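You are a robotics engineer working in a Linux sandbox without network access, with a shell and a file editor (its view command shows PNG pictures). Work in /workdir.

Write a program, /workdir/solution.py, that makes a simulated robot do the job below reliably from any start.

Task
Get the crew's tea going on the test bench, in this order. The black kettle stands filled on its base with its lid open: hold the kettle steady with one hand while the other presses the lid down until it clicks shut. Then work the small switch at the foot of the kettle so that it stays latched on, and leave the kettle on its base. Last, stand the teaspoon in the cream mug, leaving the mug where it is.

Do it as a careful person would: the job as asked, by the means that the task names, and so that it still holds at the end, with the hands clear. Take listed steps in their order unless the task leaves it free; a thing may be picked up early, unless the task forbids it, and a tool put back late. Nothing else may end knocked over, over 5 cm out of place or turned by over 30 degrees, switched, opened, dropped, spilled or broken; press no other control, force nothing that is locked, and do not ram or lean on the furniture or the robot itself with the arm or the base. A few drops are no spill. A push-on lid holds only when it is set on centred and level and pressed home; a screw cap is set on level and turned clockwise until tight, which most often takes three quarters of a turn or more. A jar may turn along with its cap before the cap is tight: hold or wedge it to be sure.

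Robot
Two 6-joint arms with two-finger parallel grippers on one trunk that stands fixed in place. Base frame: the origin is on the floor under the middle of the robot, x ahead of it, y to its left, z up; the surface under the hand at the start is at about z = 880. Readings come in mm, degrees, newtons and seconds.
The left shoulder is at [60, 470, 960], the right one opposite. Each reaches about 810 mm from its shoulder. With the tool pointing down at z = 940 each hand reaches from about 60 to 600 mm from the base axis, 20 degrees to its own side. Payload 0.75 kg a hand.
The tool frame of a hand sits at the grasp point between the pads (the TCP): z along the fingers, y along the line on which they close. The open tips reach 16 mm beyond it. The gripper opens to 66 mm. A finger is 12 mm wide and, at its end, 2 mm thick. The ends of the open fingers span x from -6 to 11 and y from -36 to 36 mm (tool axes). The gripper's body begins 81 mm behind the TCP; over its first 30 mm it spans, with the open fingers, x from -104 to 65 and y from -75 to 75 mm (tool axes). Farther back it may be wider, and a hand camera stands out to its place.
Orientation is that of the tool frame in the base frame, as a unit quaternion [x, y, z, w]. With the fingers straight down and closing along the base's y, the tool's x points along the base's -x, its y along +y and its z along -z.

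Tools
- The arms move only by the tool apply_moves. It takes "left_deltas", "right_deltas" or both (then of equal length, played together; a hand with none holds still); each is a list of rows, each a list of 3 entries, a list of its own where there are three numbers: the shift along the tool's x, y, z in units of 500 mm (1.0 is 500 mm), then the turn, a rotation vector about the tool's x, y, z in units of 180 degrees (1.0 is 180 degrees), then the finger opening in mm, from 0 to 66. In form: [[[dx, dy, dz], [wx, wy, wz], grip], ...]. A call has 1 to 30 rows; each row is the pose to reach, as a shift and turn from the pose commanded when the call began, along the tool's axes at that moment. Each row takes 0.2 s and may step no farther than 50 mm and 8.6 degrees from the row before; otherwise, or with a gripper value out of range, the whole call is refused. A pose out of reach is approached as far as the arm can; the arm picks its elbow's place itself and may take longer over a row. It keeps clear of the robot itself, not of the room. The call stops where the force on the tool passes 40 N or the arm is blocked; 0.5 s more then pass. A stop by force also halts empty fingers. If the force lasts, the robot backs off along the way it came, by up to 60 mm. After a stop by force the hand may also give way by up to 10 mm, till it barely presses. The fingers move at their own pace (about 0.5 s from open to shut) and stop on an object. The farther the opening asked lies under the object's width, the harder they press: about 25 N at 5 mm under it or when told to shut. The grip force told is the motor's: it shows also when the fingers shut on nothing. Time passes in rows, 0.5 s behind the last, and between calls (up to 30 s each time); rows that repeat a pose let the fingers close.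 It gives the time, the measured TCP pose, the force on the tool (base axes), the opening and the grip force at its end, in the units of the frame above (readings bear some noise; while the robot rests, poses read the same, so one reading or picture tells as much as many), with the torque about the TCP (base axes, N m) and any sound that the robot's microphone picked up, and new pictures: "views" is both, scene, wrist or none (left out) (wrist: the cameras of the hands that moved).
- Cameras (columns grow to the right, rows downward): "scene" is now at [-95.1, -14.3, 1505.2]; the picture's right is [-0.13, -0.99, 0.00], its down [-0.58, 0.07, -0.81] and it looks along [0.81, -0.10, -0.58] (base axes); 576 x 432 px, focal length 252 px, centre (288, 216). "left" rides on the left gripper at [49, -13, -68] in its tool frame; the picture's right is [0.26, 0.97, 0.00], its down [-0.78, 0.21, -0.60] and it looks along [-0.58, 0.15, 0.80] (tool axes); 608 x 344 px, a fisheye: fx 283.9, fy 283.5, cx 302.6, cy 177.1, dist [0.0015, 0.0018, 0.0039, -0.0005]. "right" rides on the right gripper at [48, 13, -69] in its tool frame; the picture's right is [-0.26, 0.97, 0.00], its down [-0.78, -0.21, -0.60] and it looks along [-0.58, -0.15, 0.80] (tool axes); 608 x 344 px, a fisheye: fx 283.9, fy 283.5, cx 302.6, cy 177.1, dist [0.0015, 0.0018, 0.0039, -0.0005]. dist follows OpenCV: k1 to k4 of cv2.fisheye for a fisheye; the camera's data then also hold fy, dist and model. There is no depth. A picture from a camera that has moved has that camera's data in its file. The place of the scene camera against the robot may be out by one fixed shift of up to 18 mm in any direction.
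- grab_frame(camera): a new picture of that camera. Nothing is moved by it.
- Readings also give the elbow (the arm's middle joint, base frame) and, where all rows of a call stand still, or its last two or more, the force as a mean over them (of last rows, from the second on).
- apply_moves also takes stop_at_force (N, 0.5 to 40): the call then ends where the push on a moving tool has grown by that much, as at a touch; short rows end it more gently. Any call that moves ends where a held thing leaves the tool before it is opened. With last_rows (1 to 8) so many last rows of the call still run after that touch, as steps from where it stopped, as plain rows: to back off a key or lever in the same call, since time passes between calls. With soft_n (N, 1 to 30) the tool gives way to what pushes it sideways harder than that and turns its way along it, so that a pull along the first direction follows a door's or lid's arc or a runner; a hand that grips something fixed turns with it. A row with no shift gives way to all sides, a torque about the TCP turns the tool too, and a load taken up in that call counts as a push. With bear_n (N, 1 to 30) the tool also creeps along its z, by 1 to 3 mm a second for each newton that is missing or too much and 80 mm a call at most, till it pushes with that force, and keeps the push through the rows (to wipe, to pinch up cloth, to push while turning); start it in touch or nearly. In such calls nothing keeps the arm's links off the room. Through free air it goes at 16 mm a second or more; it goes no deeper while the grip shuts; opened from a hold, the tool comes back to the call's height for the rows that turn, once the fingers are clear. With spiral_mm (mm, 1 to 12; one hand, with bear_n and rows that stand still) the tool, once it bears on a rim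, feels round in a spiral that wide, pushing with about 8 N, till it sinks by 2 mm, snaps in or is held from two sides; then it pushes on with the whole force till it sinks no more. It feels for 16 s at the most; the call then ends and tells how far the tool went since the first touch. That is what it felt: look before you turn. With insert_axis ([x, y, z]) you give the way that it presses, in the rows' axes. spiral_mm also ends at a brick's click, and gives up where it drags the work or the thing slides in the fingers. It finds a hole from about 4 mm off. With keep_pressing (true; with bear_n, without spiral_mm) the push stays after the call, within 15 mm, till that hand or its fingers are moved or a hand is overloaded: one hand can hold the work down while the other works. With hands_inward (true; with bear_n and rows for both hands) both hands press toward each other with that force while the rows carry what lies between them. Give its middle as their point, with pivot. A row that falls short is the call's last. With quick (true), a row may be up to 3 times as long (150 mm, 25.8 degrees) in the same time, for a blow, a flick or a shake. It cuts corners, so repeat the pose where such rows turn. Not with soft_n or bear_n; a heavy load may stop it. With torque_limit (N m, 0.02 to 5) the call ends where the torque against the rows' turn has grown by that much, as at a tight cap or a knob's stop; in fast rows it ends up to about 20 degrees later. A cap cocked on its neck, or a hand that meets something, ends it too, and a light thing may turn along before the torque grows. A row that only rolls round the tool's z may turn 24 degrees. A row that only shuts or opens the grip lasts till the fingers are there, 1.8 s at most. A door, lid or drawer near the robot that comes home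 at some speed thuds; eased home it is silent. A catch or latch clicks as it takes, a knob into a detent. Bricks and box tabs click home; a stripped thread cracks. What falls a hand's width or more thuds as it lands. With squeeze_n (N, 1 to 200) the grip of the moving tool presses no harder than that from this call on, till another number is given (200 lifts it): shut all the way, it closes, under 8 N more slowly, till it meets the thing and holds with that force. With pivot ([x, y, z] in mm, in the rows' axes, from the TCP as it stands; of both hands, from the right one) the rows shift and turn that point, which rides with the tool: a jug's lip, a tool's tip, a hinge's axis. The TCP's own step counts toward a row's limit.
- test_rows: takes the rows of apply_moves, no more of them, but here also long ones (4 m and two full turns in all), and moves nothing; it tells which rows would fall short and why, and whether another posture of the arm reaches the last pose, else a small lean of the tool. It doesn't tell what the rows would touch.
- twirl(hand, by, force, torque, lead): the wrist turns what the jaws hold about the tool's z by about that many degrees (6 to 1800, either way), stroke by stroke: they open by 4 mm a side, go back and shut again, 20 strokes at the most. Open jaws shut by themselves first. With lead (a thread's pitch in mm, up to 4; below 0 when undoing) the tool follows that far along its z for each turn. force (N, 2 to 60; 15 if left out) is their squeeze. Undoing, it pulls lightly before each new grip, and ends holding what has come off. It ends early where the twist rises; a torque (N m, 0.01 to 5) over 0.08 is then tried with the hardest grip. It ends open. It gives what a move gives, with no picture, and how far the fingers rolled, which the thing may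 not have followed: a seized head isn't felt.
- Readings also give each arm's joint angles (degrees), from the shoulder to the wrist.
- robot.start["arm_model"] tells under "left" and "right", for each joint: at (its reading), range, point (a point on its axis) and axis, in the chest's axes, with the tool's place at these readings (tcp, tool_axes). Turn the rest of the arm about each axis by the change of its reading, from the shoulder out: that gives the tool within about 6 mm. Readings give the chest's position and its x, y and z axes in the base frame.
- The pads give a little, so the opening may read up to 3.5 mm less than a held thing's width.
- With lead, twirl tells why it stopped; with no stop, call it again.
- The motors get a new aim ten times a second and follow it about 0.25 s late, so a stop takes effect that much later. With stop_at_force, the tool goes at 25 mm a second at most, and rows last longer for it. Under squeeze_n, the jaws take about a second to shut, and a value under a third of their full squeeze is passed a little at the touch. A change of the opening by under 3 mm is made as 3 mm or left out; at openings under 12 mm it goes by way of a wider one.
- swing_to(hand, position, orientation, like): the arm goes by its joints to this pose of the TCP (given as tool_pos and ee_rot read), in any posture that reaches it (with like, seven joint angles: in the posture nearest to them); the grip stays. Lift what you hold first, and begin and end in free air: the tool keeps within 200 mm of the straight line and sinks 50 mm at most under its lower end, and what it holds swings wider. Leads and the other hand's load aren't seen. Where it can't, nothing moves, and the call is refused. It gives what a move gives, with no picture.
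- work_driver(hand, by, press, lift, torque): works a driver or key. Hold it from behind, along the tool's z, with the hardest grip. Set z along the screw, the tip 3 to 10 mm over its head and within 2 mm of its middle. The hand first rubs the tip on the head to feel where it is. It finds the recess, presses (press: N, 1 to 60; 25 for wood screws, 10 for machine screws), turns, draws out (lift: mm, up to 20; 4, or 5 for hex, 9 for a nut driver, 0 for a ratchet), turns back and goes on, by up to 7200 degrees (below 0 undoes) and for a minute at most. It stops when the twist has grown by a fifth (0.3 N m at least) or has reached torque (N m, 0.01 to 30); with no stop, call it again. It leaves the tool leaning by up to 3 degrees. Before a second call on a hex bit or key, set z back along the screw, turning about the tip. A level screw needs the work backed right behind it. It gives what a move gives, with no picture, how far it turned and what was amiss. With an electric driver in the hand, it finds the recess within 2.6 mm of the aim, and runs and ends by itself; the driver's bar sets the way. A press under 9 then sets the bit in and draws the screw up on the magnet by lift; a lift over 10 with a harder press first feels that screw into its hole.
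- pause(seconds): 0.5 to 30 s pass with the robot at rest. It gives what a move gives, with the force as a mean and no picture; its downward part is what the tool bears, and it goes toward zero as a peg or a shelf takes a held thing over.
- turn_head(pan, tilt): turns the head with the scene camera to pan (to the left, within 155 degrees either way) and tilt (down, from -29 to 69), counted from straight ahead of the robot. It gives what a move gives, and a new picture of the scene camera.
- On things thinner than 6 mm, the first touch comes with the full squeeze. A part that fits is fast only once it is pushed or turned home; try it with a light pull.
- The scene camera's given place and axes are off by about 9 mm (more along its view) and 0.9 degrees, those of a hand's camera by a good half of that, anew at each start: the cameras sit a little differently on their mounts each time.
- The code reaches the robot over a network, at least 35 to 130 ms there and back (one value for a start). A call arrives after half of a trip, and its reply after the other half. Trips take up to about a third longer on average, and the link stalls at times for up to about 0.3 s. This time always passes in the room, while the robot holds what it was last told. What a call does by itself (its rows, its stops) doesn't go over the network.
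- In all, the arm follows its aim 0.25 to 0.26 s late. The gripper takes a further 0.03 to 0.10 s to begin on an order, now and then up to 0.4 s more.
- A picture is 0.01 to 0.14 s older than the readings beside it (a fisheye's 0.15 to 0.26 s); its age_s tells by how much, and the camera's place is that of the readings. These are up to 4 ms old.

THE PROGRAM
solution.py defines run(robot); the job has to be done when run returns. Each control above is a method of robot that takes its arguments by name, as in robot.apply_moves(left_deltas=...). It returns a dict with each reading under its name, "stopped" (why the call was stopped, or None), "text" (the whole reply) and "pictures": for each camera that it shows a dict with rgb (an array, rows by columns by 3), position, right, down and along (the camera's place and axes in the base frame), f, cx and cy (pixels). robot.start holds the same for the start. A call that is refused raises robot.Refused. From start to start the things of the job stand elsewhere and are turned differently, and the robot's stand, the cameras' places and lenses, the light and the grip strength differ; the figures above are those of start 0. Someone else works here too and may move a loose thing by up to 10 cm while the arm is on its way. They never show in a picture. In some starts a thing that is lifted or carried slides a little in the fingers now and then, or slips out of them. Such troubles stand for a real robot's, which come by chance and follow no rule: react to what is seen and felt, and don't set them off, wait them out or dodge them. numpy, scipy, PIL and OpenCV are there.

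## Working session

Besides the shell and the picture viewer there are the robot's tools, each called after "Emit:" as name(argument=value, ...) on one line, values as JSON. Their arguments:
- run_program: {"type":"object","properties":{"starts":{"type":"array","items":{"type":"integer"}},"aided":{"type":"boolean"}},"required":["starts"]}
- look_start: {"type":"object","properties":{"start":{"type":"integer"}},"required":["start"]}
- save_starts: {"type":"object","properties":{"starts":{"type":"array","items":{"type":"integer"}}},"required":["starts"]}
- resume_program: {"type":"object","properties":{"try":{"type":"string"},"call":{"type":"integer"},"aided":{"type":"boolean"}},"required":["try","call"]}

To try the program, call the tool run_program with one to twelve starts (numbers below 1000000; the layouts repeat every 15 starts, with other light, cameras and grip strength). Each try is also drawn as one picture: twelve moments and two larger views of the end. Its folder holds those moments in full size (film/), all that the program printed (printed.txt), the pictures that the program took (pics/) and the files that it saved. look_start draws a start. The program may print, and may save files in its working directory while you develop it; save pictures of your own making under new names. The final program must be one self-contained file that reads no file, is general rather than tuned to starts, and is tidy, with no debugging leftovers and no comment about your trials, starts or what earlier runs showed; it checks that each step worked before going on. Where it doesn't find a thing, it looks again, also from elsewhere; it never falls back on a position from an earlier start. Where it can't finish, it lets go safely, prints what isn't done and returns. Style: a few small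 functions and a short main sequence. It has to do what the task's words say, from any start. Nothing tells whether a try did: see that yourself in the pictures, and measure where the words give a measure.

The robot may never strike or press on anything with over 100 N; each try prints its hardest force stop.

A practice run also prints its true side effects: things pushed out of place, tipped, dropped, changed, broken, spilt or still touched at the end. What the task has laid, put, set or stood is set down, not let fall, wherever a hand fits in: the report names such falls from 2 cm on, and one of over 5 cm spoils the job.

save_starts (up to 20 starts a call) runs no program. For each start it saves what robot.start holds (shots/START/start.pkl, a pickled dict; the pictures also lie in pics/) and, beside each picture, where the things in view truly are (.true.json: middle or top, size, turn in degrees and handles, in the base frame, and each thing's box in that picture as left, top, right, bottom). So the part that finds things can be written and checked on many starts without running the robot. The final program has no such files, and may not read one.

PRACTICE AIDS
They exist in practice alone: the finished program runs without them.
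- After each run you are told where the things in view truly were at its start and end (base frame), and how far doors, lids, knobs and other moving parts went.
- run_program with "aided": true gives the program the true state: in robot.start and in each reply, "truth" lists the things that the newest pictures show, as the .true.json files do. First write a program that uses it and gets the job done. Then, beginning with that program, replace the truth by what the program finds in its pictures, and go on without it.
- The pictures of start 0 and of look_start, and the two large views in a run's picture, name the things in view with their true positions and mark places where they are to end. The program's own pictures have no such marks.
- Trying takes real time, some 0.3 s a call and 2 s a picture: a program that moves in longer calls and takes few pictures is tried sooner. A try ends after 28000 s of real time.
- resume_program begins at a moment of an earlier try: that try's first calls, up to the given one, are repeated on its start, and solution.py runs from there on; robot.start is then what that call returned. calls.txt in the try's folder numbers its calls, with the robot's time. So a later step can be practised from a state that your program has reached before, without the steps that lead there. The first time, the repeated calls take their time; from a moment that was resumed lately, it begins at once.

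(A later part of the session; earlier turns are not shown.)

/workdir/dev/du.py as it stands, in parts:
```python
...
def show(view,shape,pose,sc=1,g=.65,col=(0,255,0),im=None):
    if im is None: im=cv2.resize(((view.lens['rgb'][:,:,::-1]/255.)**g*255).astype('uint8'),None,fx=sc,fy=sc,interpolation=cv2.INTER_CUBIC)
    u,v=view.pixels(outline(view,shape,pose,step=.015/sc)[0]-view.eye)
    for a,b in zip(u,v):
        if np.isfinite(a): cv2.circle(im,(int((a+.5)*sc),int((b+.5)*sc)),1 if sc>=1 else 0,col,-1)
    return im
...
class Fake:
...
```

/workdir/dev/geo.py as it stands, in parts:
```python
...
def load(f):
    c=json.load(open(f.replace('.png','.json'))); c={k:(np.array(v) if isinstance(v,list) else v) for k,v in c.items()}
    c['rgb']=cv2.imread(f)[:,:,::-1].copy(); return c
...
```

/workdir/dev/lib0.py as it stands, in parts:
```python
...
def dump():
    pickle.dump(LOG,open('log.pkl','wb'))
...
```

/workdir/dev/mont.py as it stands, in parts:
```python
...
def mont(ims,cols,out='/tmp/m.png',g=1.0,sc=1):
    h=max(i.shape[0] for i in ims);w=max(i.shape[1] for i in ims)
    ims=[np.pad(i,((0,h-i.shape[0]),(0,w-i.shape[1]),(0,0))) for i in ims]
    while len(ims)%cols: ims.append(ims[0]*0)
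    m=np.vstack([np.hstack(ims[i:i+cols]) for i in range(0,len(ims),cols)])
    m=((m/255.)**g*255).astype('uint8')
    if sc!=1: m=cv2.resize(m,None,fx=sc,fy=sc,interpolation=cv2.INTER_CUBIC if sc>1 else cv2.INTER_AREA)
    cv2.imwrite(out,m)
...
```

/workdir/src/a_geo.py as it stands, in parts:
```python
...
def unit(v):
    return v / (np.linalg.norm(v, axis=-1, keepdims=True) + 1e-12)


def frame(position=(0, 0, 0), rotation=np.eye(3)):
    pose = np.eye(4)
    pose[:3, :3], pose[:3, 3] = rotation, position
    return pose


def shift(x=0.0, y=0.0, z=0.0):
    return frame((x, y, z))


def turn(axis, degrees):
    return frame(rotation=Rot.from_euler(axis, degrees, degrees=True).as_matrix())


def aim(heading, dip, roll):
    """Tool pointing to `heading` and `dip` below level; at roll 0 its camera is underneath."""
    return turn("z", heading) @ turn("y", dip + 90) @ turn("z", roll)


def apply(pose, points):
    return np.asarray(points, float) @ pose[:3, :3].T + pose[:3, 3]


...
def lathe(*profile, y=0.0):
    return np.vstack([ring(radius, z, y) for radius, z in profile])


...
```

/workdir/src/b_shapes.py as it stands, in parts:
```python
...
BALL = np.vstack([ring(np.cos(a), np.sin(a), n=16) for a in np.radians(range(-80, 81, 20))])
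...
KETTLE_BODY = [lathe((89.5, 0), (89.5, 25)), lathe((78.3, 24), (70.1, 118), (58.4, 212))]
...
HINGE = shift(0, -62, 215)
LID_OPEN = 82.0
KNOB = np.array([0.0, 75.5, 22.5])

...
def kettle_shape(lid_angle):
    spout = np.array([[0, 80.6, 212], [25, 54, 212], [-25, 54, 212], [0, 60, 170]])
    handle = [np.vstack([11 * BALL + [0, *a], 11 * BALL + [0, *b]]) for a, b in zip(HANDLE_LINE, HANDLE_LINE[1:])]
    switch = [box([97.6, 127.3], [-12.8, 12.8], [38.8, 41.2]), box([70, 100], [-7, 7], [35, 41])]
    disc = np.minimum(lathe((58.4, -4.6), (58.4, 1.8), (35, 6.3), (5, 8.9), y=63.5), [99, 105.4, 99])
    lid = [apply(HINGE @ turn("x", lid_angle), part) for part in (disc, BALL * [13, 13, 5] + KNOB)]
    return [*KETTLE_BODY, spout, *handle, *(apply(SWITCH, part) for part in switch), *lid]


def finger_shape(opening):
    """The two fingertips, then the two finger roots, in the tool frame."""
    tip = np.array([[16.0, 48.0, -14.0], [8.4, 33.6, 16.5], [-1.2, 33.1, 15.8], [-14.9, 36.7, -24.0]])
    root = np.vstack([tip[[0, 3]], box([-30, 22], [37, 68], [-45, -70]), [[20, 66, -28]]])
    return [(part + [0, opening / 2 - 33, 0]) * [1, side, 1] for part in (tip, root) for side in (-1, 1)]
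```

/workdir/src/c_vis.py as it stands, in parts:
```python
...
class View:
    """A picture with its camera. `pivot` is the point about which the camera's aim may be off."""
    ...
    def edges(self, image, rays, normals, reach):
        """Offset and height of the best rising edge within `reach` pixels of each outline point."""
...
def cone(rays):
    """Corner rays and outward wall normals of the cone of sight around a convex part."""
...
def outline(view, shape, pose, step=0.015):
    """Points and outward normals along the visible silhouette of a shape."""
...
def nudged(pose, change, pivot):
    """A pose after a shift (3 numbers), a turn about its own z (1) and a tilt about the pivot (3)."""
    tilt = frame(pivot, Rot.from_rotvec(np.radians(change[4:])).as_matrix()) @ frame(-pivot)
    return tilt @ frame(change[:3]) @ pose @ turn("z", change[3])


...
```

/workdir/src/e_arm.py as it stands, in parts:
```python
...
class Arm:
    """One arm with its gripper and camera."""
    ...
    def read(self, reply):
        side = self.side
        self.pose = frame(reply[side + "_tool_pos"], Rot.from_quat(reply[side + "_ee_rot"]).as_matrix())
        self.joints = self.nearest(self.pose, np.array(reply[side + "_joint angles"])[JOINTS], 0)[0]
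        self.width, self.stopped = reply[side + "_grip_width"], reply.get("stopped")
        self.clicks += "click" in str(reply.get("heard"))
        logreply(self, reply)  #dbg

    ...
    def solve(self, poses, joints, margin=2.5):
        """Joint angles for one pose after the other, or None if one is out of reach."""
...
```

```bash
cd /workdir/runs/012_start3; ls . pics; cat notes.txt | cut -c1-220; cat /workdir/dev/mont.py; cd /workdir/dev; python3 mont.py 2 1 1 ../runs/012_start3/fit0*.jpg
```

```text
.:
calls.txt
film
film.png
fit01.jpg
fit02.jpg
fit03.jpg
fit04.jpg
fit05.jpg
fit06.jpg
fit07.jpg
log.pkl
notes.txt
peek023_left.jpg
peek023_scene.jpg
peek025_left.jpg
peek027_left.jpg
peek030_left.jpg
pics
printed.txt
solution.py

pics:
000_left.json
000_left.png
000_right.json
000_right.png
000_scene.json
000_scene.png
001_scene.json
001_scene.png
002_scene.json
002_scene.png
004_right.json
004_right.png
007_right.json
007_right.png
009_right.json
009_right.png
016_right.json
016_right.png
019_right.json
019_right.png
025_left.json
025_left.png
027_left.json
027_left.png
034_left.json
034_left.png
035_scene.json
035_scene.png
037_left.json
037_left.png
040_left.json
040_left.png
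043_left.json
043_left.png
left camera [-5.8  2.3 -9.3] 0.76
right camera [-2.2  4.3 -1.5] 1.00
survey kettle [527.2  56.4 881.8] -1 0.97
survey spoon [ 392. -204.  880.] -60 0.69
fit 1 r [ 392. -204.  880.] [  0.   0. -60.] moved at tcp [-0.  0.  0.] 0.00
fit 2 r [ 392. -204.  880.] [  0.   0. -60.] moved at tcp [-0.  0.  0.] 0.00
fit 3 r [ 392. -204.  880.] [  0.   0. -60.] moved at tcp [-0.  0.  0.] 0.00
   mv r t 16.10 [ 374.5 -213.7 1058.9] err [-0.4 -1.3  1. ] 0.10 f [-2.2 -2.5 -8.9] w 66.00 q [39.  9. 79.  0. 92.  9.]
   mv r t 23.00 [ 329.2 -351.7 1199.7] err [-0.8 -1.7 -0.3] 0.30 f [10.3  0.8 11.1] w 66.00 q [ 16. -26.  93.  12.  85.  78.]
   mv r t 26.60 [ 526.2 -182.8 1130.7] err [ 2.8 -0.4 -5.7] 0.80 f [-20.1  -6.4 -10.2] w 66.00 q [ 16.  27.  51.  47.  85. 110.]
fit 4 r [525.2  49.7 865.2] [-1.5 -0.4 -1.3] moved at tcp [-5.1 -0.  -8.6] 0.99
   mv r t 28.50 [ 521.  -109.5 1064. ] err [ 0.7  1.7 -0.9] 0.30 f [4.2 0.8 7.4] w 66.00 q [ 25.  30.  58.  45.  72. 108.]
fit 5 r [523.1  50.1 868.2] [-1.5 -0.8 -0.9] moved at tcp [-2.5  0.5  3. ] 0.97
   mv r t 30.80 [ 519.6  -69.4 1031.5] err [0.6 0.1 0.1] 0.30 f [-19.1 -11.5  -4.6] w 66.00 q [ 29.  35.  57.  44.  66. 109.]
   mv l t 38.90 [ 389.   -20.1 1171.4] err [-1.  -1.4 -2. ] 0.40 f [-6.1 20.  -4.8] w 66.00 q [ 75.  31.  62. -91.  74.  11.]
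fit 6 l [517.2  48.2 874.7] [-1.4  0.   2.8] moved at tcp [ -4.7 -10.2  -3.4] 0.82
slant 0
   mv l t 40.90 [ 469.9  -24.9 1171.3] err [-0.2 -0.4  1.4] 0.50 f [-11.2  25.2  -6.3] w 66.00 q [ 67.  43.  41. -88.  70.   3.]
fit 7 l [518.7  44.3 873.5] [-1.7  0.3  2.9] moved at tcp [ 2.9 -2.  -0.5] 0.84
   mv l t 44.40 [ 515.5  -24.  1171.3] err [-2.4  0.3  2.2] 0.30 f [-11.4  18.2  -3.1] w 44.00 q [ 63.  54.  21. -83.  67.  -7.]
   mv l t 45.40 [ 520.   -24.5 1165.2] err [ 2.1 -0.2 -3.9] 0.50 f [ 2.7 -6.3  3.3] w 44.00 q [ 63.  55.  19. -82.  67.  -9.]
   mv l t 46.70 [ 519.6  -24.3 1161.4] err [ 1.7  0.  -7.7] 0.50 f [ 10.5 -20.8  -0.4] w 44.00 q [ 63.  55.  20. -83.  67.  -7.]
   mv l t 47.90 [ 517.   -24.2 1171.4] err [-0.9  0.1  2.3] 0.40 f [ 11.2 -23.2   0.6] w 44.00 q [ 63.  54.  20. -83.  67.  -8.]
peek 23 at knob w 44.00 ettle:[522  19 994]/-89.0/0 e lid:75.5 witch:0.0 spoon:[ 389 -207  887]/-65.0/13 mug:[ 547 -329  927]/-82.0/0
  !! left 51.40 click None
peek 25 gripped w 0.00 ettle:[522  19 994]/-89.0/0 e lid:-0.0 witch:0.0 spoon:[ 389 -207  887]/-65.0/13 mug:[ 547 -329  927]/-82.0/0
   mv l t 56.20 [ 514.7   47.9 1136.4] err [-0.4 -2.  -5.8] 0.80 f [ 3.7 -4.9 -3.6] w 0.00 q [ 60.  35.  52. -74.  69.  60.]
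peek 27 arc w 0.00 ettle:[522  19 994]/-89.0/0 e lid:-0.0 witch:0.0 spoon:[ 389 -207  887]/-65.0/13 mug:[ 547 -329  927]/-82.0/0
   mv l t 57.60 [ 515.8   56.5 1134.2] err [ 0.7  1.6 -1.6] 0.40 f [  7.1 -14.    0.4] w 0.00 q [ 59.  33.  53. -69.  69.  63.]
   mv l t 58.80 [ 514.5   57.9 1134.9] err [-0.6  0.   3.7] 0.80 f [ 4.2 -9.7  0.3] w 0.00 q [ 58.  32.  53. -66.  68.  66.]
peek 30 pressed w 0.00 ettle:[522  19 994]/-89.0/0 e lid:-0.0 witch:0.0 spoon:[ 389 -207  887]/-65.0/13 mug:[ 547 -329  927]/-82.0/0
   mv l t 62.70 [ 403.2  139.9 1225.9] err [-0.9  2.2  1.4] 0.40 f [  9.9 -15.1   6.8] w 50.50 q [ 66.   5.  77. -67.  76.  66.]
   mv r t 71.30 [ 517.1 -150.4 1099.2] err [-2.  -0.7 -4. ] 0.80 f [ 0.7  2.3 -6.7] w 66.00 q [ 21.  26.  58.  45.  77. 109.]
import sys,cv2,numpy as np
def mont(ims,cols,out='/tmp/m.png',g=1.0,sc=1):
    h=max(i.shape[0] for i in ims);w=max(i.shape[1] for i in ims)
    ims=[np.pad(i,((0,h-i.shape[0]),(0,w-i.shape[1]),(0,0))) for i in ims]
    while len(ims)%cols: ims.append(ims[0]*0)
    m=np.vstack([np.hstack(ims[i:i+cols]) for i in range(0,len(ims),cols)])
    m=((m/255.)**g*255).astype('uint8')
    if sc!=1: m=cv2.resize(m,None,fx=sc,fy=sc,interpolation=cv2.INTER_CUBIC if sc>1 else cv2.INTER_AREA)
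    cv2.imwrite(out,m)
if __name__=='__main__':
    mont([cv2.imread(f) for f in sys.argv[4:]],int(sys.argv[1]),g=float(sys.argv[2]),sc=float(sys.argv[3]))
```

View /tmp/m.png

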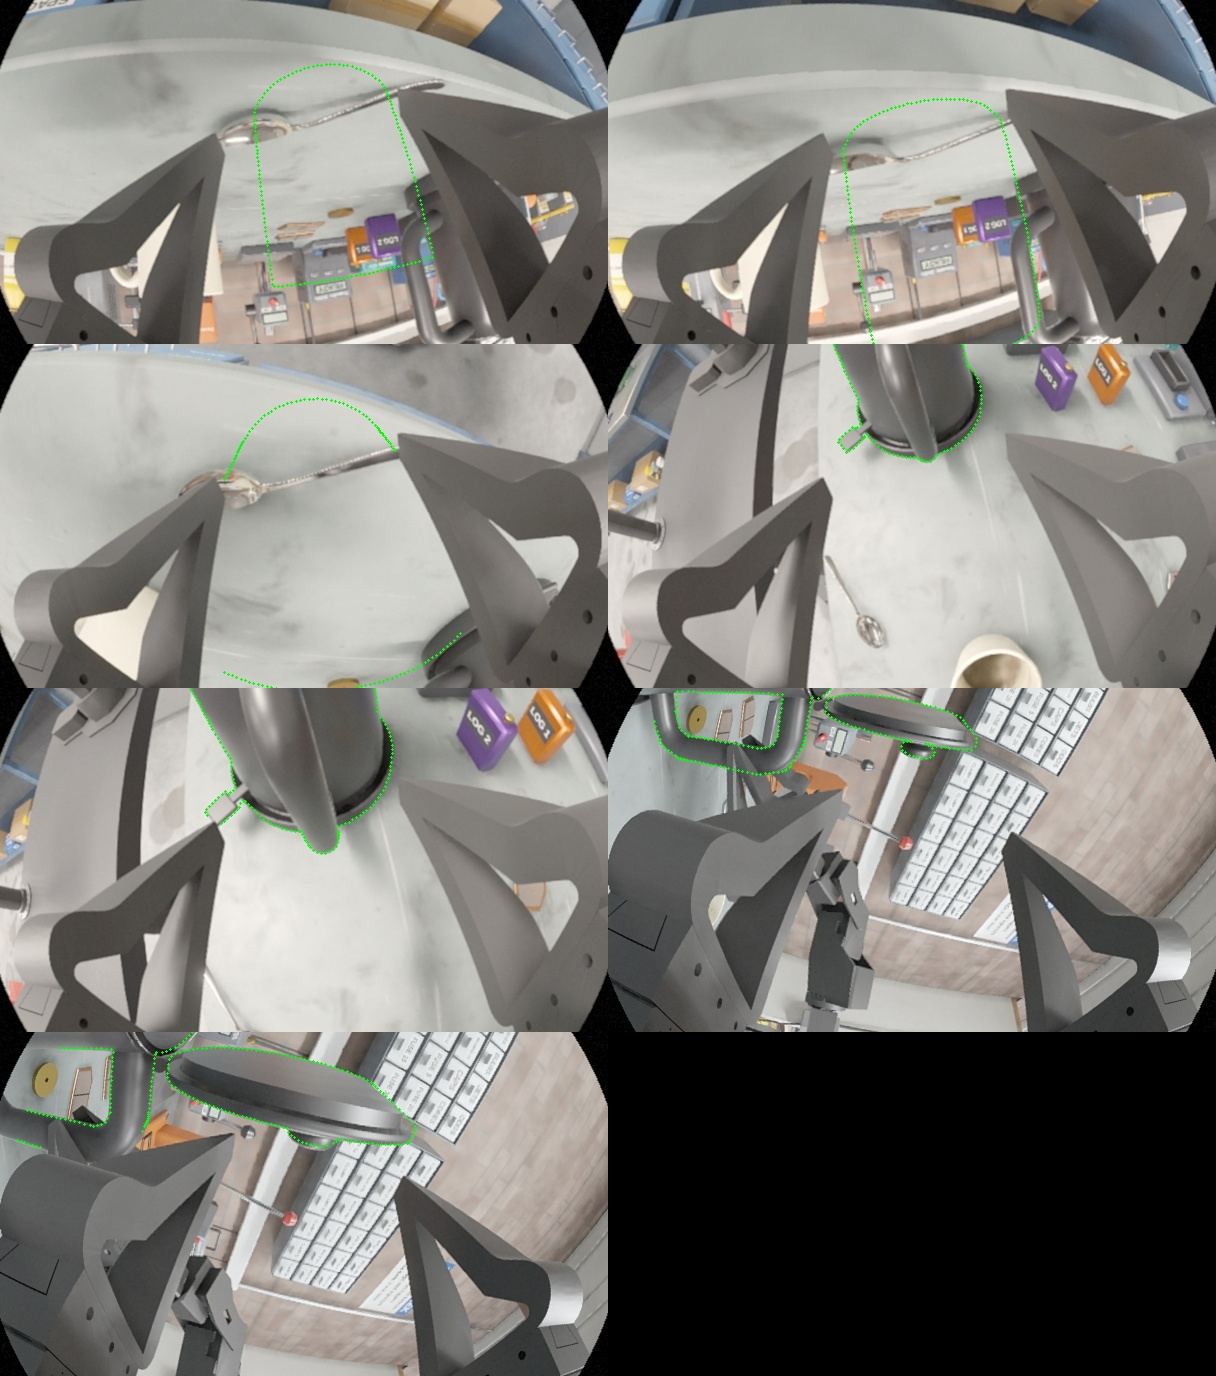

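```bash
cd /workdir/dev; python3 mont.py 2 1 1 ../runs/012_start3/peek023_left.jpg ../runs/012_start3/peek023_scene.jpg; ls ../runs/012_start3/film; python3 - <<'E'
from du import *
a=Arm(Fake(3),'left'); print(a.limits); print(a.points); print(a.axes); print(a.tool[:3,3])
E
```

```text
00_0s.png
01_2s.png
02_4s.png
03_16s.png
04_23s.png
05_28s.png
06_37s.png
07_44s.png
08_48s.png
09_63s.png
10_69s.png
11_71s.png
[[-175.  175.]
 [-104.   70.]
 [   2.  178.]
 [-175.  175.]
 [-105.  126.]
 [-175.  175.]]
[[  60.1  470.   912. ]
 [  60.1  470.   960. ]
 [  17.5  470.  1262.9]
 [ 207.2  470.  1326.2]
 [ 302.   469.9 1357.9]
 [ 301.2  469.8 1253.2]]
[[ 0.   0.  -1. ]
 [ 0.   1.   0. ]
 [ 0.   1.   0. ]
 [-0.9  0.  -0.3]
 [ 0.   1.  -0. ]
 [ 0.   0.   1. ]]
[ 300.6  469.7 1158.2]
```

View /tmp/m.png

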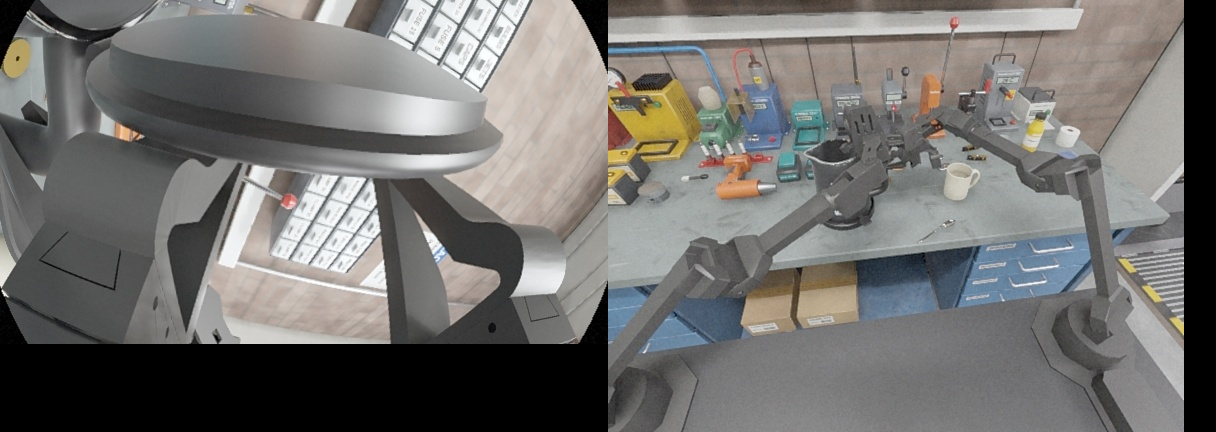

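```bash
cd /workdir/dev; cat > t12.py <<'E'
from du import *
import b_dummy if False else None
E
cat > t12.py <<'E'
from du import *
def fits(run):
    L=pickle.load(open(f'/workdir/runs/{run}/log.pkl','rb'))
    out={}
    for e in L:
        if 'fit' in e:
            v=View(e['lens'],e['camera'],e['tool'][:3,3],[apply(e['tool'],p) for p in finger_shape(e['width'])]); out[e['fit']]=(v,e)
    return out
if __name__=='__main__':
    ims=[]
    for run,k in (('012_start3',7),('011_start12',4)):
        F=fits(run); print(F.keys()); v,e=F[k]
        ims.append(show(v,kettle_shape(82),e['pose'],sc=3)[:450,200:1400])
    mont(ims,1)
E
python3 t12.py
```

```text
dict_keys([1, 2, 3, 4, 5, 6, 7])
dict_keys([1, 2, 3, 4])
```

View /tmp/m.png

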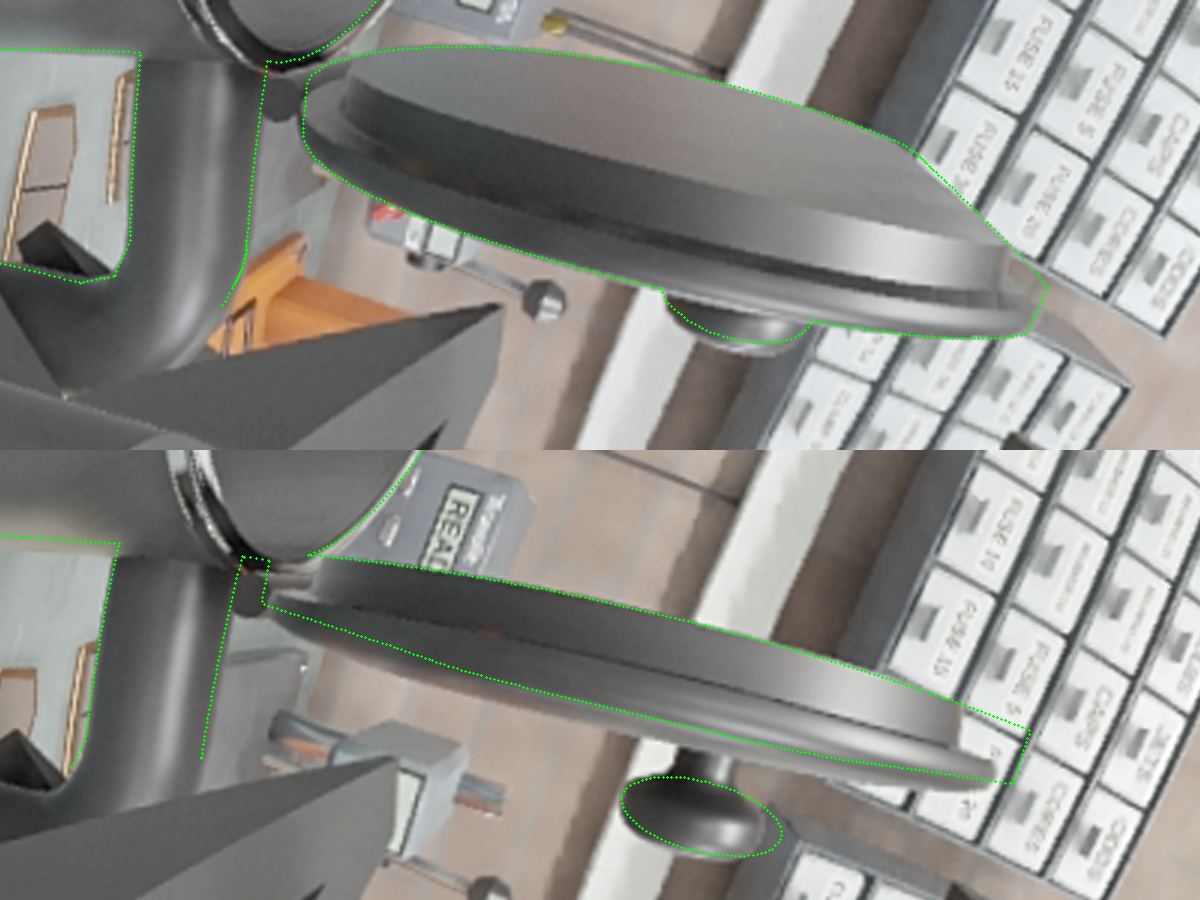

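```bash
cd /workdir/dev; cat > t13.py <<'E'
from t12 import *
import os
V=[]
for run in sorted(os.listdir('/workdir/runs')):
    if not os.path.exists(f'/workdir/runs/{run}/log.pkl') or run<'009': continue
    try: F=fits(run)
    except Exception as ex: print(run,ex); continue
    notes=open(f'/workdir/runs/{run}/notes.txt').read().splitlines()
    for l in notes:
        m=re.match(r'fit (\d+) (\w) .* ([\d.]+)$',l)
        if m and float(m[3])>0.6:
            k=int(m[1]); v,e=F[k]
            if np.linalg.norm(e['pose'][:2,3]-[420,100])<140 and e['pose'][1,3]>20: print(run,k,m[2],m[3],(np.linalg.inv(e['pose'])@e['tool'])[:3,3]); V.append((run,k,m[2]))
pickle.dump(V,open('/tmp/V.pkl','wb'))
E
python3 t13.py
```

```text
009_start0 1 r 1.00 [  14.6 -239.1  251.8]
009_start0 2 r 0.97 [  -3.5 -163.4  194.9]
009_start0 3 l 0.88 [-145.2  -72.8  304.6]
009_start0 4 l 0.83 [-53.7 -76.  289. ]
009_start0 5 r 0.98 [-162.9 -100.2  171.8]
009_start0 6 r 1.00 [-131.8  -80.3   88.7]
010_start1 1 r 0.98 [   7.4 -238.   258.5]
010_start1 2 r 0.97 [  -2.5 -165.1  189.6]
010_start1 3 l 0.91 [-126.7  -76.3  291.5]
010_start1 4 l 0.87 [-49.2 -70.9 291.6]
010_start1 5 r 0.97 [-175.  -102.4  170. ]
010_start1 6 r 1.00 [-121.9  -76.3   92. ]
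010_start14 1 r 0.98 [   7.6 -228.8  263. ]
010_start14 2 r 0.98 [   1.9 -169.1  189. ]
010_start14 3 l 0.92 [-136.1  -71.7  300.9]
010_start14 4 l 0.88 [-52.6 -69.1 288.2]
010_start14 5 r 0.99 [-180.5 -104.5  146. ]
010_start14 6 r 0.99 [-124.6  -75.4  100. ]
010_start3 1 r 1.00 [  11.3 -235.6  258.6]
010_start3 2 r 0.98 [   3.3 -166.2  190.3]
010_start3 3 l 0.90 [-133.8  -61.4  291.8]
010_start3 4 l 0.90 [-51.1 -71.9 291.5]
011_start12 1 r 1.00 [   6.7 -246.5  251.1]
011_start12 2 r 0.97 [   1.7 -162.2  195.2]
011_start12 3 l 0.75 [-123.7  -78.5  303. ]
011_start12 4 l 0.73 [-49.7 -80.  290.2]
012_start3 4 r 0.99 [   7.9 -239.3  259.2]
012_start3 5 r 0.97 [   3.1 -164.8  191.5]
012_start3 6 l 0.82 [-131.8  -68.8  295. ]
012_start3 7 l 0.84 [-54.  -75.5 295.3]
```

```bash
cd /workdir/dev; cat > t14.py <<'E'
from t12 import *
V=pickle.load(open('/tmp/V.pkl','rb'))
names='R cy z0 z1 z2 z3 cut r zs cut2 ky kz kr kt ang hz'.split()
p0=np.array([58,62,1,4,10,13,105.4,52,-5,100,73,22.5,12,5.5,81.7,0.])
ps=np.array([3,3,3,3,4,4,6,4,4,6,3,3,2,2,.3,1])
def shape(p):
    R,cy,z0,z1,z2,z3,cut,r,zs,cut2,ky,kz,kr,kt,ang,hz=p
    base=kettle_shape(82)[:-2]
    disc=np.minimum(lathe((R,z0),(R,z1),(.8*R,z1+.55*(z2-z1)),(.6*R,z2),(5,z3),y=cy),[99,cut,99])
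    skirt=np.minimum(lathe((r,zs),(r,z0+1),y=cy),[99,cut2,99])
    lid=[apply(HINGE@turn('x',ang),q) for q in (disc,skirt,BALL*[kr,kr,kt]+[0,ky,kz])]
    return base+lid
views=[]
for run,k,s in V:
    if s=='l':
        v,e=fits(run)[k]; views.append((v,e['pose'],run,k))
SP=np.array([8,8,8,2,2,2,2.])
def sd(v,sh,pose,rays):
    return np.min([(rays@cone(apply(pose,q)-v.eye)[1].T).max(1) for q in sh],0)*v.f
p=p0.copy(); C=np.zeros((len(views),7))
for reach in (8,6,4,3,2.5,2):
    sh=shape(p); E=[]
    for (v,g,_,_),c in zip(views,C):
        pts,n=outline(v,sh,nudged(g,c,v.pivot),step=.01); rays=unit(pts-v.eye)
        off,rise,seen=v.edges(v.light,rays,n,reach); ok=seen&(rise>.08)
        E.append(unit(rays+off[:,None]*n)[ok])
    # gauss-newton
    for it in range(3):
        rows=[];res=[]; sh=shape(p); shs=[shape(p+np.eye(len(p))[j]*.05) for j in range(len(p))]
        for i,((v,g,_,_),c,e) in enumerate(zip(views,C,E)):
            r=sd(v,sh,nudged(g,c,v.pivot),e); J=np.zeros((len(r),len(p)+C.size))
            for j in range(len(p)): J[:,j]=(sd(v,shs[j],nudged(g,c,v.pivot),e)-r)/.05
            for j in range(7): J[:,len(p)+7*i+j]=(sd(v,sh,nudged(g,c+np.eye(7)[j]*.02,v.pivot),e)-r)/.02
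            w=.7/np.sqrt(1+(r/max(reach/4,.7))**2); rows.append(J*w[:,None]); res.append(r*w)
        pri=np.r_[ps,np.tile(SP,len(views))]
        J=np.vstack(rows+[np.diag(1/pri)]); r=np.r_[np.concatenate(res),np.r_[p-p0,C.ravel()]/pri]
        d=-np.linalg.lstsq(J,r,rcond=None)[0]; p+=d[:len(p)]; C+=d[len(p):].reshape(-1,7)
    print(reach,dict(zip(names,p.round(1))),(r**2).mean())
print(C)
sh=shape(p); ims=[]
for (v,g,run,k),c in zip(views,C):
    if k in(4,7) and run in ('011_start12','012_start3','010_start1','010_start3'): ims.append(show(v,sh,nudged(g,c,v.pivot),sc=2)[:400,100:1000])
mont(ims,2,sc=.8)
E
python3 t14.py | sed 's/np.float64//g'
```

```text
8 {'R': (58.3), 'cy': (62.2), 'z0': (-0.4), 'z1': (1.9), 'z2': (7.3), 'z3': (13.0), 'cut': (104.3), 'r': (51.3), 'zs': (-7.4), 'cut2': (101.1), 'ky': (74.3), 'kz': (22.3), 'kr': (11.5), 'kt': (5.4), 'ang': (81.9), 'hz': (-0.0)} 0.5068833033710052
6 {'R': (58.3), 'cy': (62.0), 'z0': (-1.0), 'z1': (1.6), 'z2': (6.9), 'z3': (13.0), 'cut': (104.1), 'r': (51.0), 'zs': (-7.6), 'cut2': (101.9), 'ky': (74.8), 'kz': (22.3), 'kr': (11.9), 'kt': (5.5), 'ang': (82.0), 'hz': (0.0)} 0.3159707175920923
4 {'R': (58.1), 'cy': (62.2), 'z0': (-0.9), 'z1': (1.9), 'z2': (7.2), 'z3': (11.4), 'cut': (104.0), 'r': (51.6), 'zs': (-7.4), 'cut2': (101.8), 'ky': (74.9), 'kz': (22.4), 'kr': (12.1), 'kt': (5.6), 'ang': (82.0), 'hz': (-0.0)} 0.16776967716917526
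3 {'R': (58.0), 'cy': (62.2), 'z0': (-0.8), 'z1': (2.0), 'z2': (7.4), 'z3': (12.0), 'cut': (103.9), 'r': (51.4), 'zs': (-7.2), 'cut2': (101.6), 'ky': (74.8), 'kz': (22.4), 'kr': (12.0), 'kt': (5.7), 'ang': (82.1), 'hz': (-0.0)} 0.10564467664135443
2.5 {'R': (57.9), 'cy': (62.4), 'z0': (-0.6), 'z1': (2.1), 'z2': (7.5), 'z3': (12.0), 'cut': (103.9), 'r': (51.3), 'zs': (-7.1), 'cut2': (101.7), 'ky': (74.9), 'kz': (22.6), 'kr': (12.0), 'kt': (5.8), 'ang': (82.1), 'hz': (-0.0)} 0.08568624178995103
2 {'R': (57.9), 'cy': (62.6), 'z0': (-0.4), 'z1': (2.2), 'z2': (7.6), 'z3': (12.2), 'cut': (103.9), 'r': (51.4), 'zs': (-7.0), 'cut2': (101.8), 'ky': (74.9), 'kz': (22.6), 'kr': (12.0), 'kt': (5.8), 'ang': (82.1), 'hz': (-0.0)} 0.07426563979396665
[[-0.7  0.9  0.6 -0.2 -0.2 -0.  -0.1]
 [-0.2 -0.   0.4 -0.2 -0.  -0.1  0.1]
 [-1.4  1.   0.1 -0.4 -0.3 -0.3 -0.1]
 [-0.1  0.2  0.3 -0.  -0.  -0.   0. ]
 [-0.9  0.9  0.4 -0.3 -0.2 -0.1 -0. ]
 [-0.9 -0.1  0.4  0.   0.  -0.2  0.1]
 [-0.2  0.8  0.7 -0.2 -0.2  0.  -0. ]
 [ 2.   0.1  1.2  0.5 -0.   1.   0.3]
 [ 2.2  0.3  0.6 -0.4  0.2  0.4 -0.5]
 [ 3.4 -1.2  1.7  0.5 -0.6  2.   0.3]
 [ 3.   0.4  0.1 -0.3  0.2  0.3 -0.5]
 [ 0.3 -0.2  0.2 -0.5  0.3 -0.1 -0.5]]
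```

View /tmp/m.png

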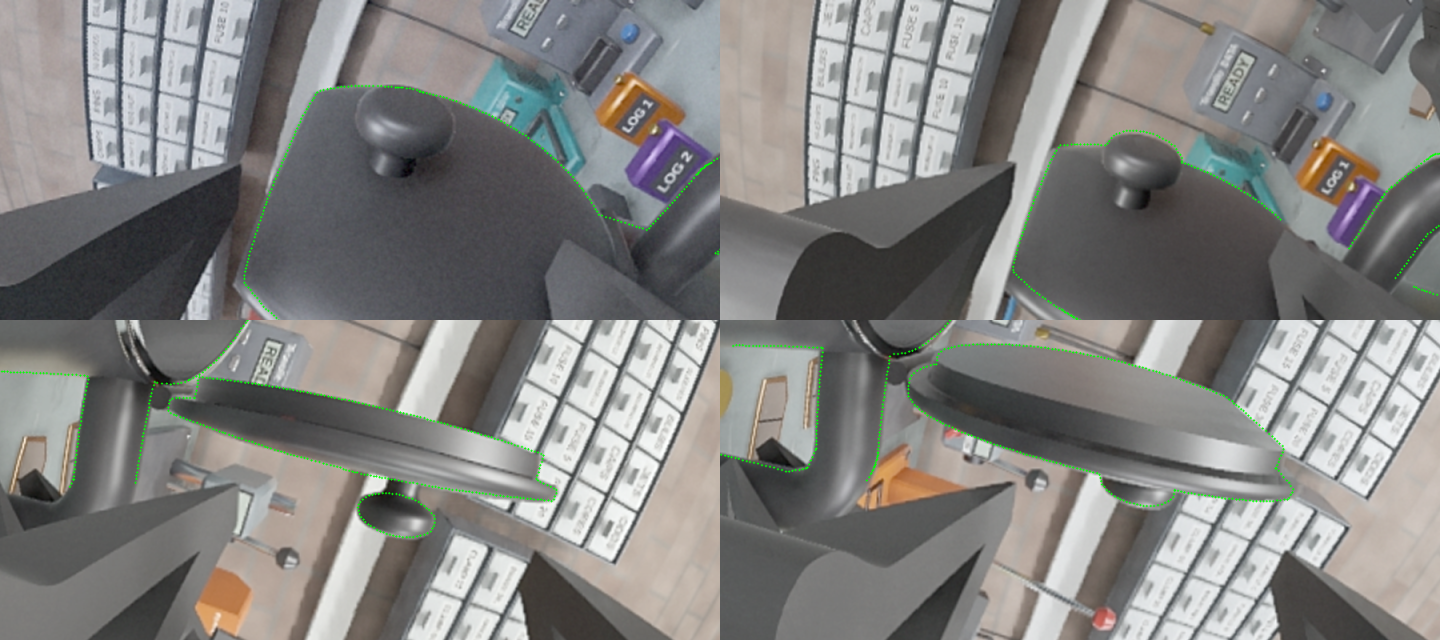

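```bash
cd /workdir; python3 - <<'E'
import re
s=open('src/b_shapes.py').read()
s=s.replace("KNOB = np.array([0.0, 75.5, 22.5])","KNOB = np.array([0.0, 75.0, 22.5])")
a=s.index("    disc = np.minimum"); b=s.index("    return [*KETTLE_BODY")
s=s[:a]+"""    dome = np.minimum(lathe((58, -0.4), (58, 2.2), (46.3, 5.2), (34.7, 7.6), (5, 11.5), y=62.6), [99, 104, 99])
    skirt = np.minimum(lathe((51.4, -7), (51.4, 0.6), y=62.6), [99, 102, 99])
    lid = [apply(HINGE @ turn("x", lid_angle), part) for part in (dome, skirt, BALL * [12, 12, 5.8] + KNOB)]
"""+s[b:]
open('src/b_shapes.py','w').write(s)
E
cd dev; cat > t15.py <<'E'
from du import *
from scipy.spatial import ConvexHull
def dense(part):
    h=ConvexHull(part); w=np.random.RandomState(0).dirichlet([.4,.4,.4],60)
    return np.vstack([w@part[s] for s in h.simplices])
def knob(angle,slant,swivel,out=0,deep=6):
    dip=np.interp(angle,[0,45],[28,slant]); sw=np.interp(angle,[30,82],[0,swivel])
    return HINGE@turn('x',angle)@frame(KNOB+[0,0,out])@aim(sw,dip,0)@shift(-3.5,0,-deep)
dome=kettle_shape(82)[-3]; eq=ConvexHull(dome).equations
for w in (44,22):
  F=np.vstack([dense(p) for p in finger_shape(w)])
  for slant in (0,4,8,12,16):
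    print(w,slant,[round((apply(knob(82,slant,sw,0,d),F)@eq[:,:3].T+eq[:,3]).max(1).min(),1) for sw in (0,20) for d in (6,9)])
a=Arm(Fake(3),'left')
for xy in ((520,50),(470,100),(420,50),(370,50),(420,100),(420,150),(370,150)):
    k=shift(*xy,880); print(xy)
    for sw in (0,10,20,30):
        row=[]
        for slant in (0,4,8,12,16,20):
            p=a.solve([k@shift(-160,70,40)@knob(82,0,0),k@shift(-45)@knob(82,slant,sw)]+[k@knob(t,slant,sw) for t in range(82,-10,-8)],a.home+[80,20,0,-80,-20,0],margin=1)
            row.append(None if p is None else int(min(q[2] for q in p)))
        print('  ',sw,row)
E
python3 t15.py | sed 's/np.float64//g'
```

```text
44 0 [(0.3), (1.0), (-0.5), (0.1)]
44 4 [(3.1), (3.8), (2.6), (3.2)]
44 8 [(4.8), (5.4), (4.7), (5.2)]
44 12 [(4.9), (5.4), (5.2), (5.7)]
44 16 [(4.5), (5.1), (4.9), (5.5)]
22 0 [(-0.4), (0.3), (-1.2), (-0.6)]
22 4 [(2.2), (2.9), (1.7), (2.3)]
22 8 [(3.6), (4.3), (3.4), (4.0)]
22 12 [(3.8), (4.4), (3.9), (4.4)]
22 16 [(3.5), (4.3), (3.9), (4.5)]
(520, 50)
   0 [29, None, None, None, None, None]
   10 [36, 18, None, None, None, None]
   20 [36, 21, None, None, None, None]
   30 [33, None, None, None, None, None]
(470, 100)
   0 [66, 61, 55, 47, 37, 21]
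   10 [69, 64, 58, 51, 42, 30]
   20 [70, 65, 59, 52, 44, 32]
   30 [69, 64, 58, 51, 42, 30]
(420, 50)
   0 [54, 47, 37, 20, None, None]
   10 [58, 51, 42, 30, None, None]
   20 [59, 52, 44, 33, None, None]
   30 [58, 51, 42, 30, None, None]
(370, 50)
   0 [60, 53, 45, 35, None, None]
   10 [63, 57, 49, 40, 27, None]
   20 [65, 59, 51, 43, 31, None]
   30 [64, 58, 51, 42, 29, None]
(420, 100)
   0 [73, 68, 62, 56, 48, 39]
   10 [76, 71, 65, 59, 52, 44]
   20 [77, 72, 67, 61, 54, 46]
   30 [76, 71, 66, 60, 53, 45]
(420, 150)
   0 [87, 83, 79, 74, 69, 63]
   10 [90, 86, 81, 77, 72, 66]
   20 [91, 87, 83, 78, 73, 68]
   30 [91, 87, 82, 77, 72, 67]
(370, 150)
   0 [91, 87, 83, 78, 74, 68]
   10 [94, 90, 86, 81, 77, 72]
   20 [96, 92, 87, 83, 78, 73]
   30 [95, 91, 87, 83, 78, 73]
```

```bash
cd /workdir/dev; cat > t16.py <<'E'
from t12 import *
F=fits('012_start3'); ims=[]
for k,(y0,x0) in zip((1,2,3),((55,200),(90,200),(70,170))):
    v,e=F[k]; im=v.lens['rgb'][y0:y0+110,x0:x0+260,::-1][::-1,::-1]
    ims.append(im)
mont(ims,1,g=.8,sc=4)
E
python3 t16.py; cat ../shots/3/pics/*scene.true.json | python3 -c "
import json,sys
for t in json.load(sys.stdin)['things']:
    if t['name'] in('teaspoon','mug'): print(t)"
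```

```text
{'name': 'teaspoon', 'centre': [386.0, -207.0, 887.0], 'size': [140.0, 29.0, 14.0], 'yaw': -64.0, 'tilt': 0, 'foot_top_z': [880.0, 894.0], 'handles': [[378.0, -190.0, 887.0]], 'box': [271, 251, 306, 280]}
{'name': 'mug', 'centre': [547.0, -329.0, 927.0], 'size': [116.0, 78.0, 95.0], 'yaw': -82.0, 'tilt': 0, 'foot_top_z': [880.0, 975.0], 'handles': [[555.0, -382.0, 935.0]], 'box': [291, 195, 323, 232]}
```

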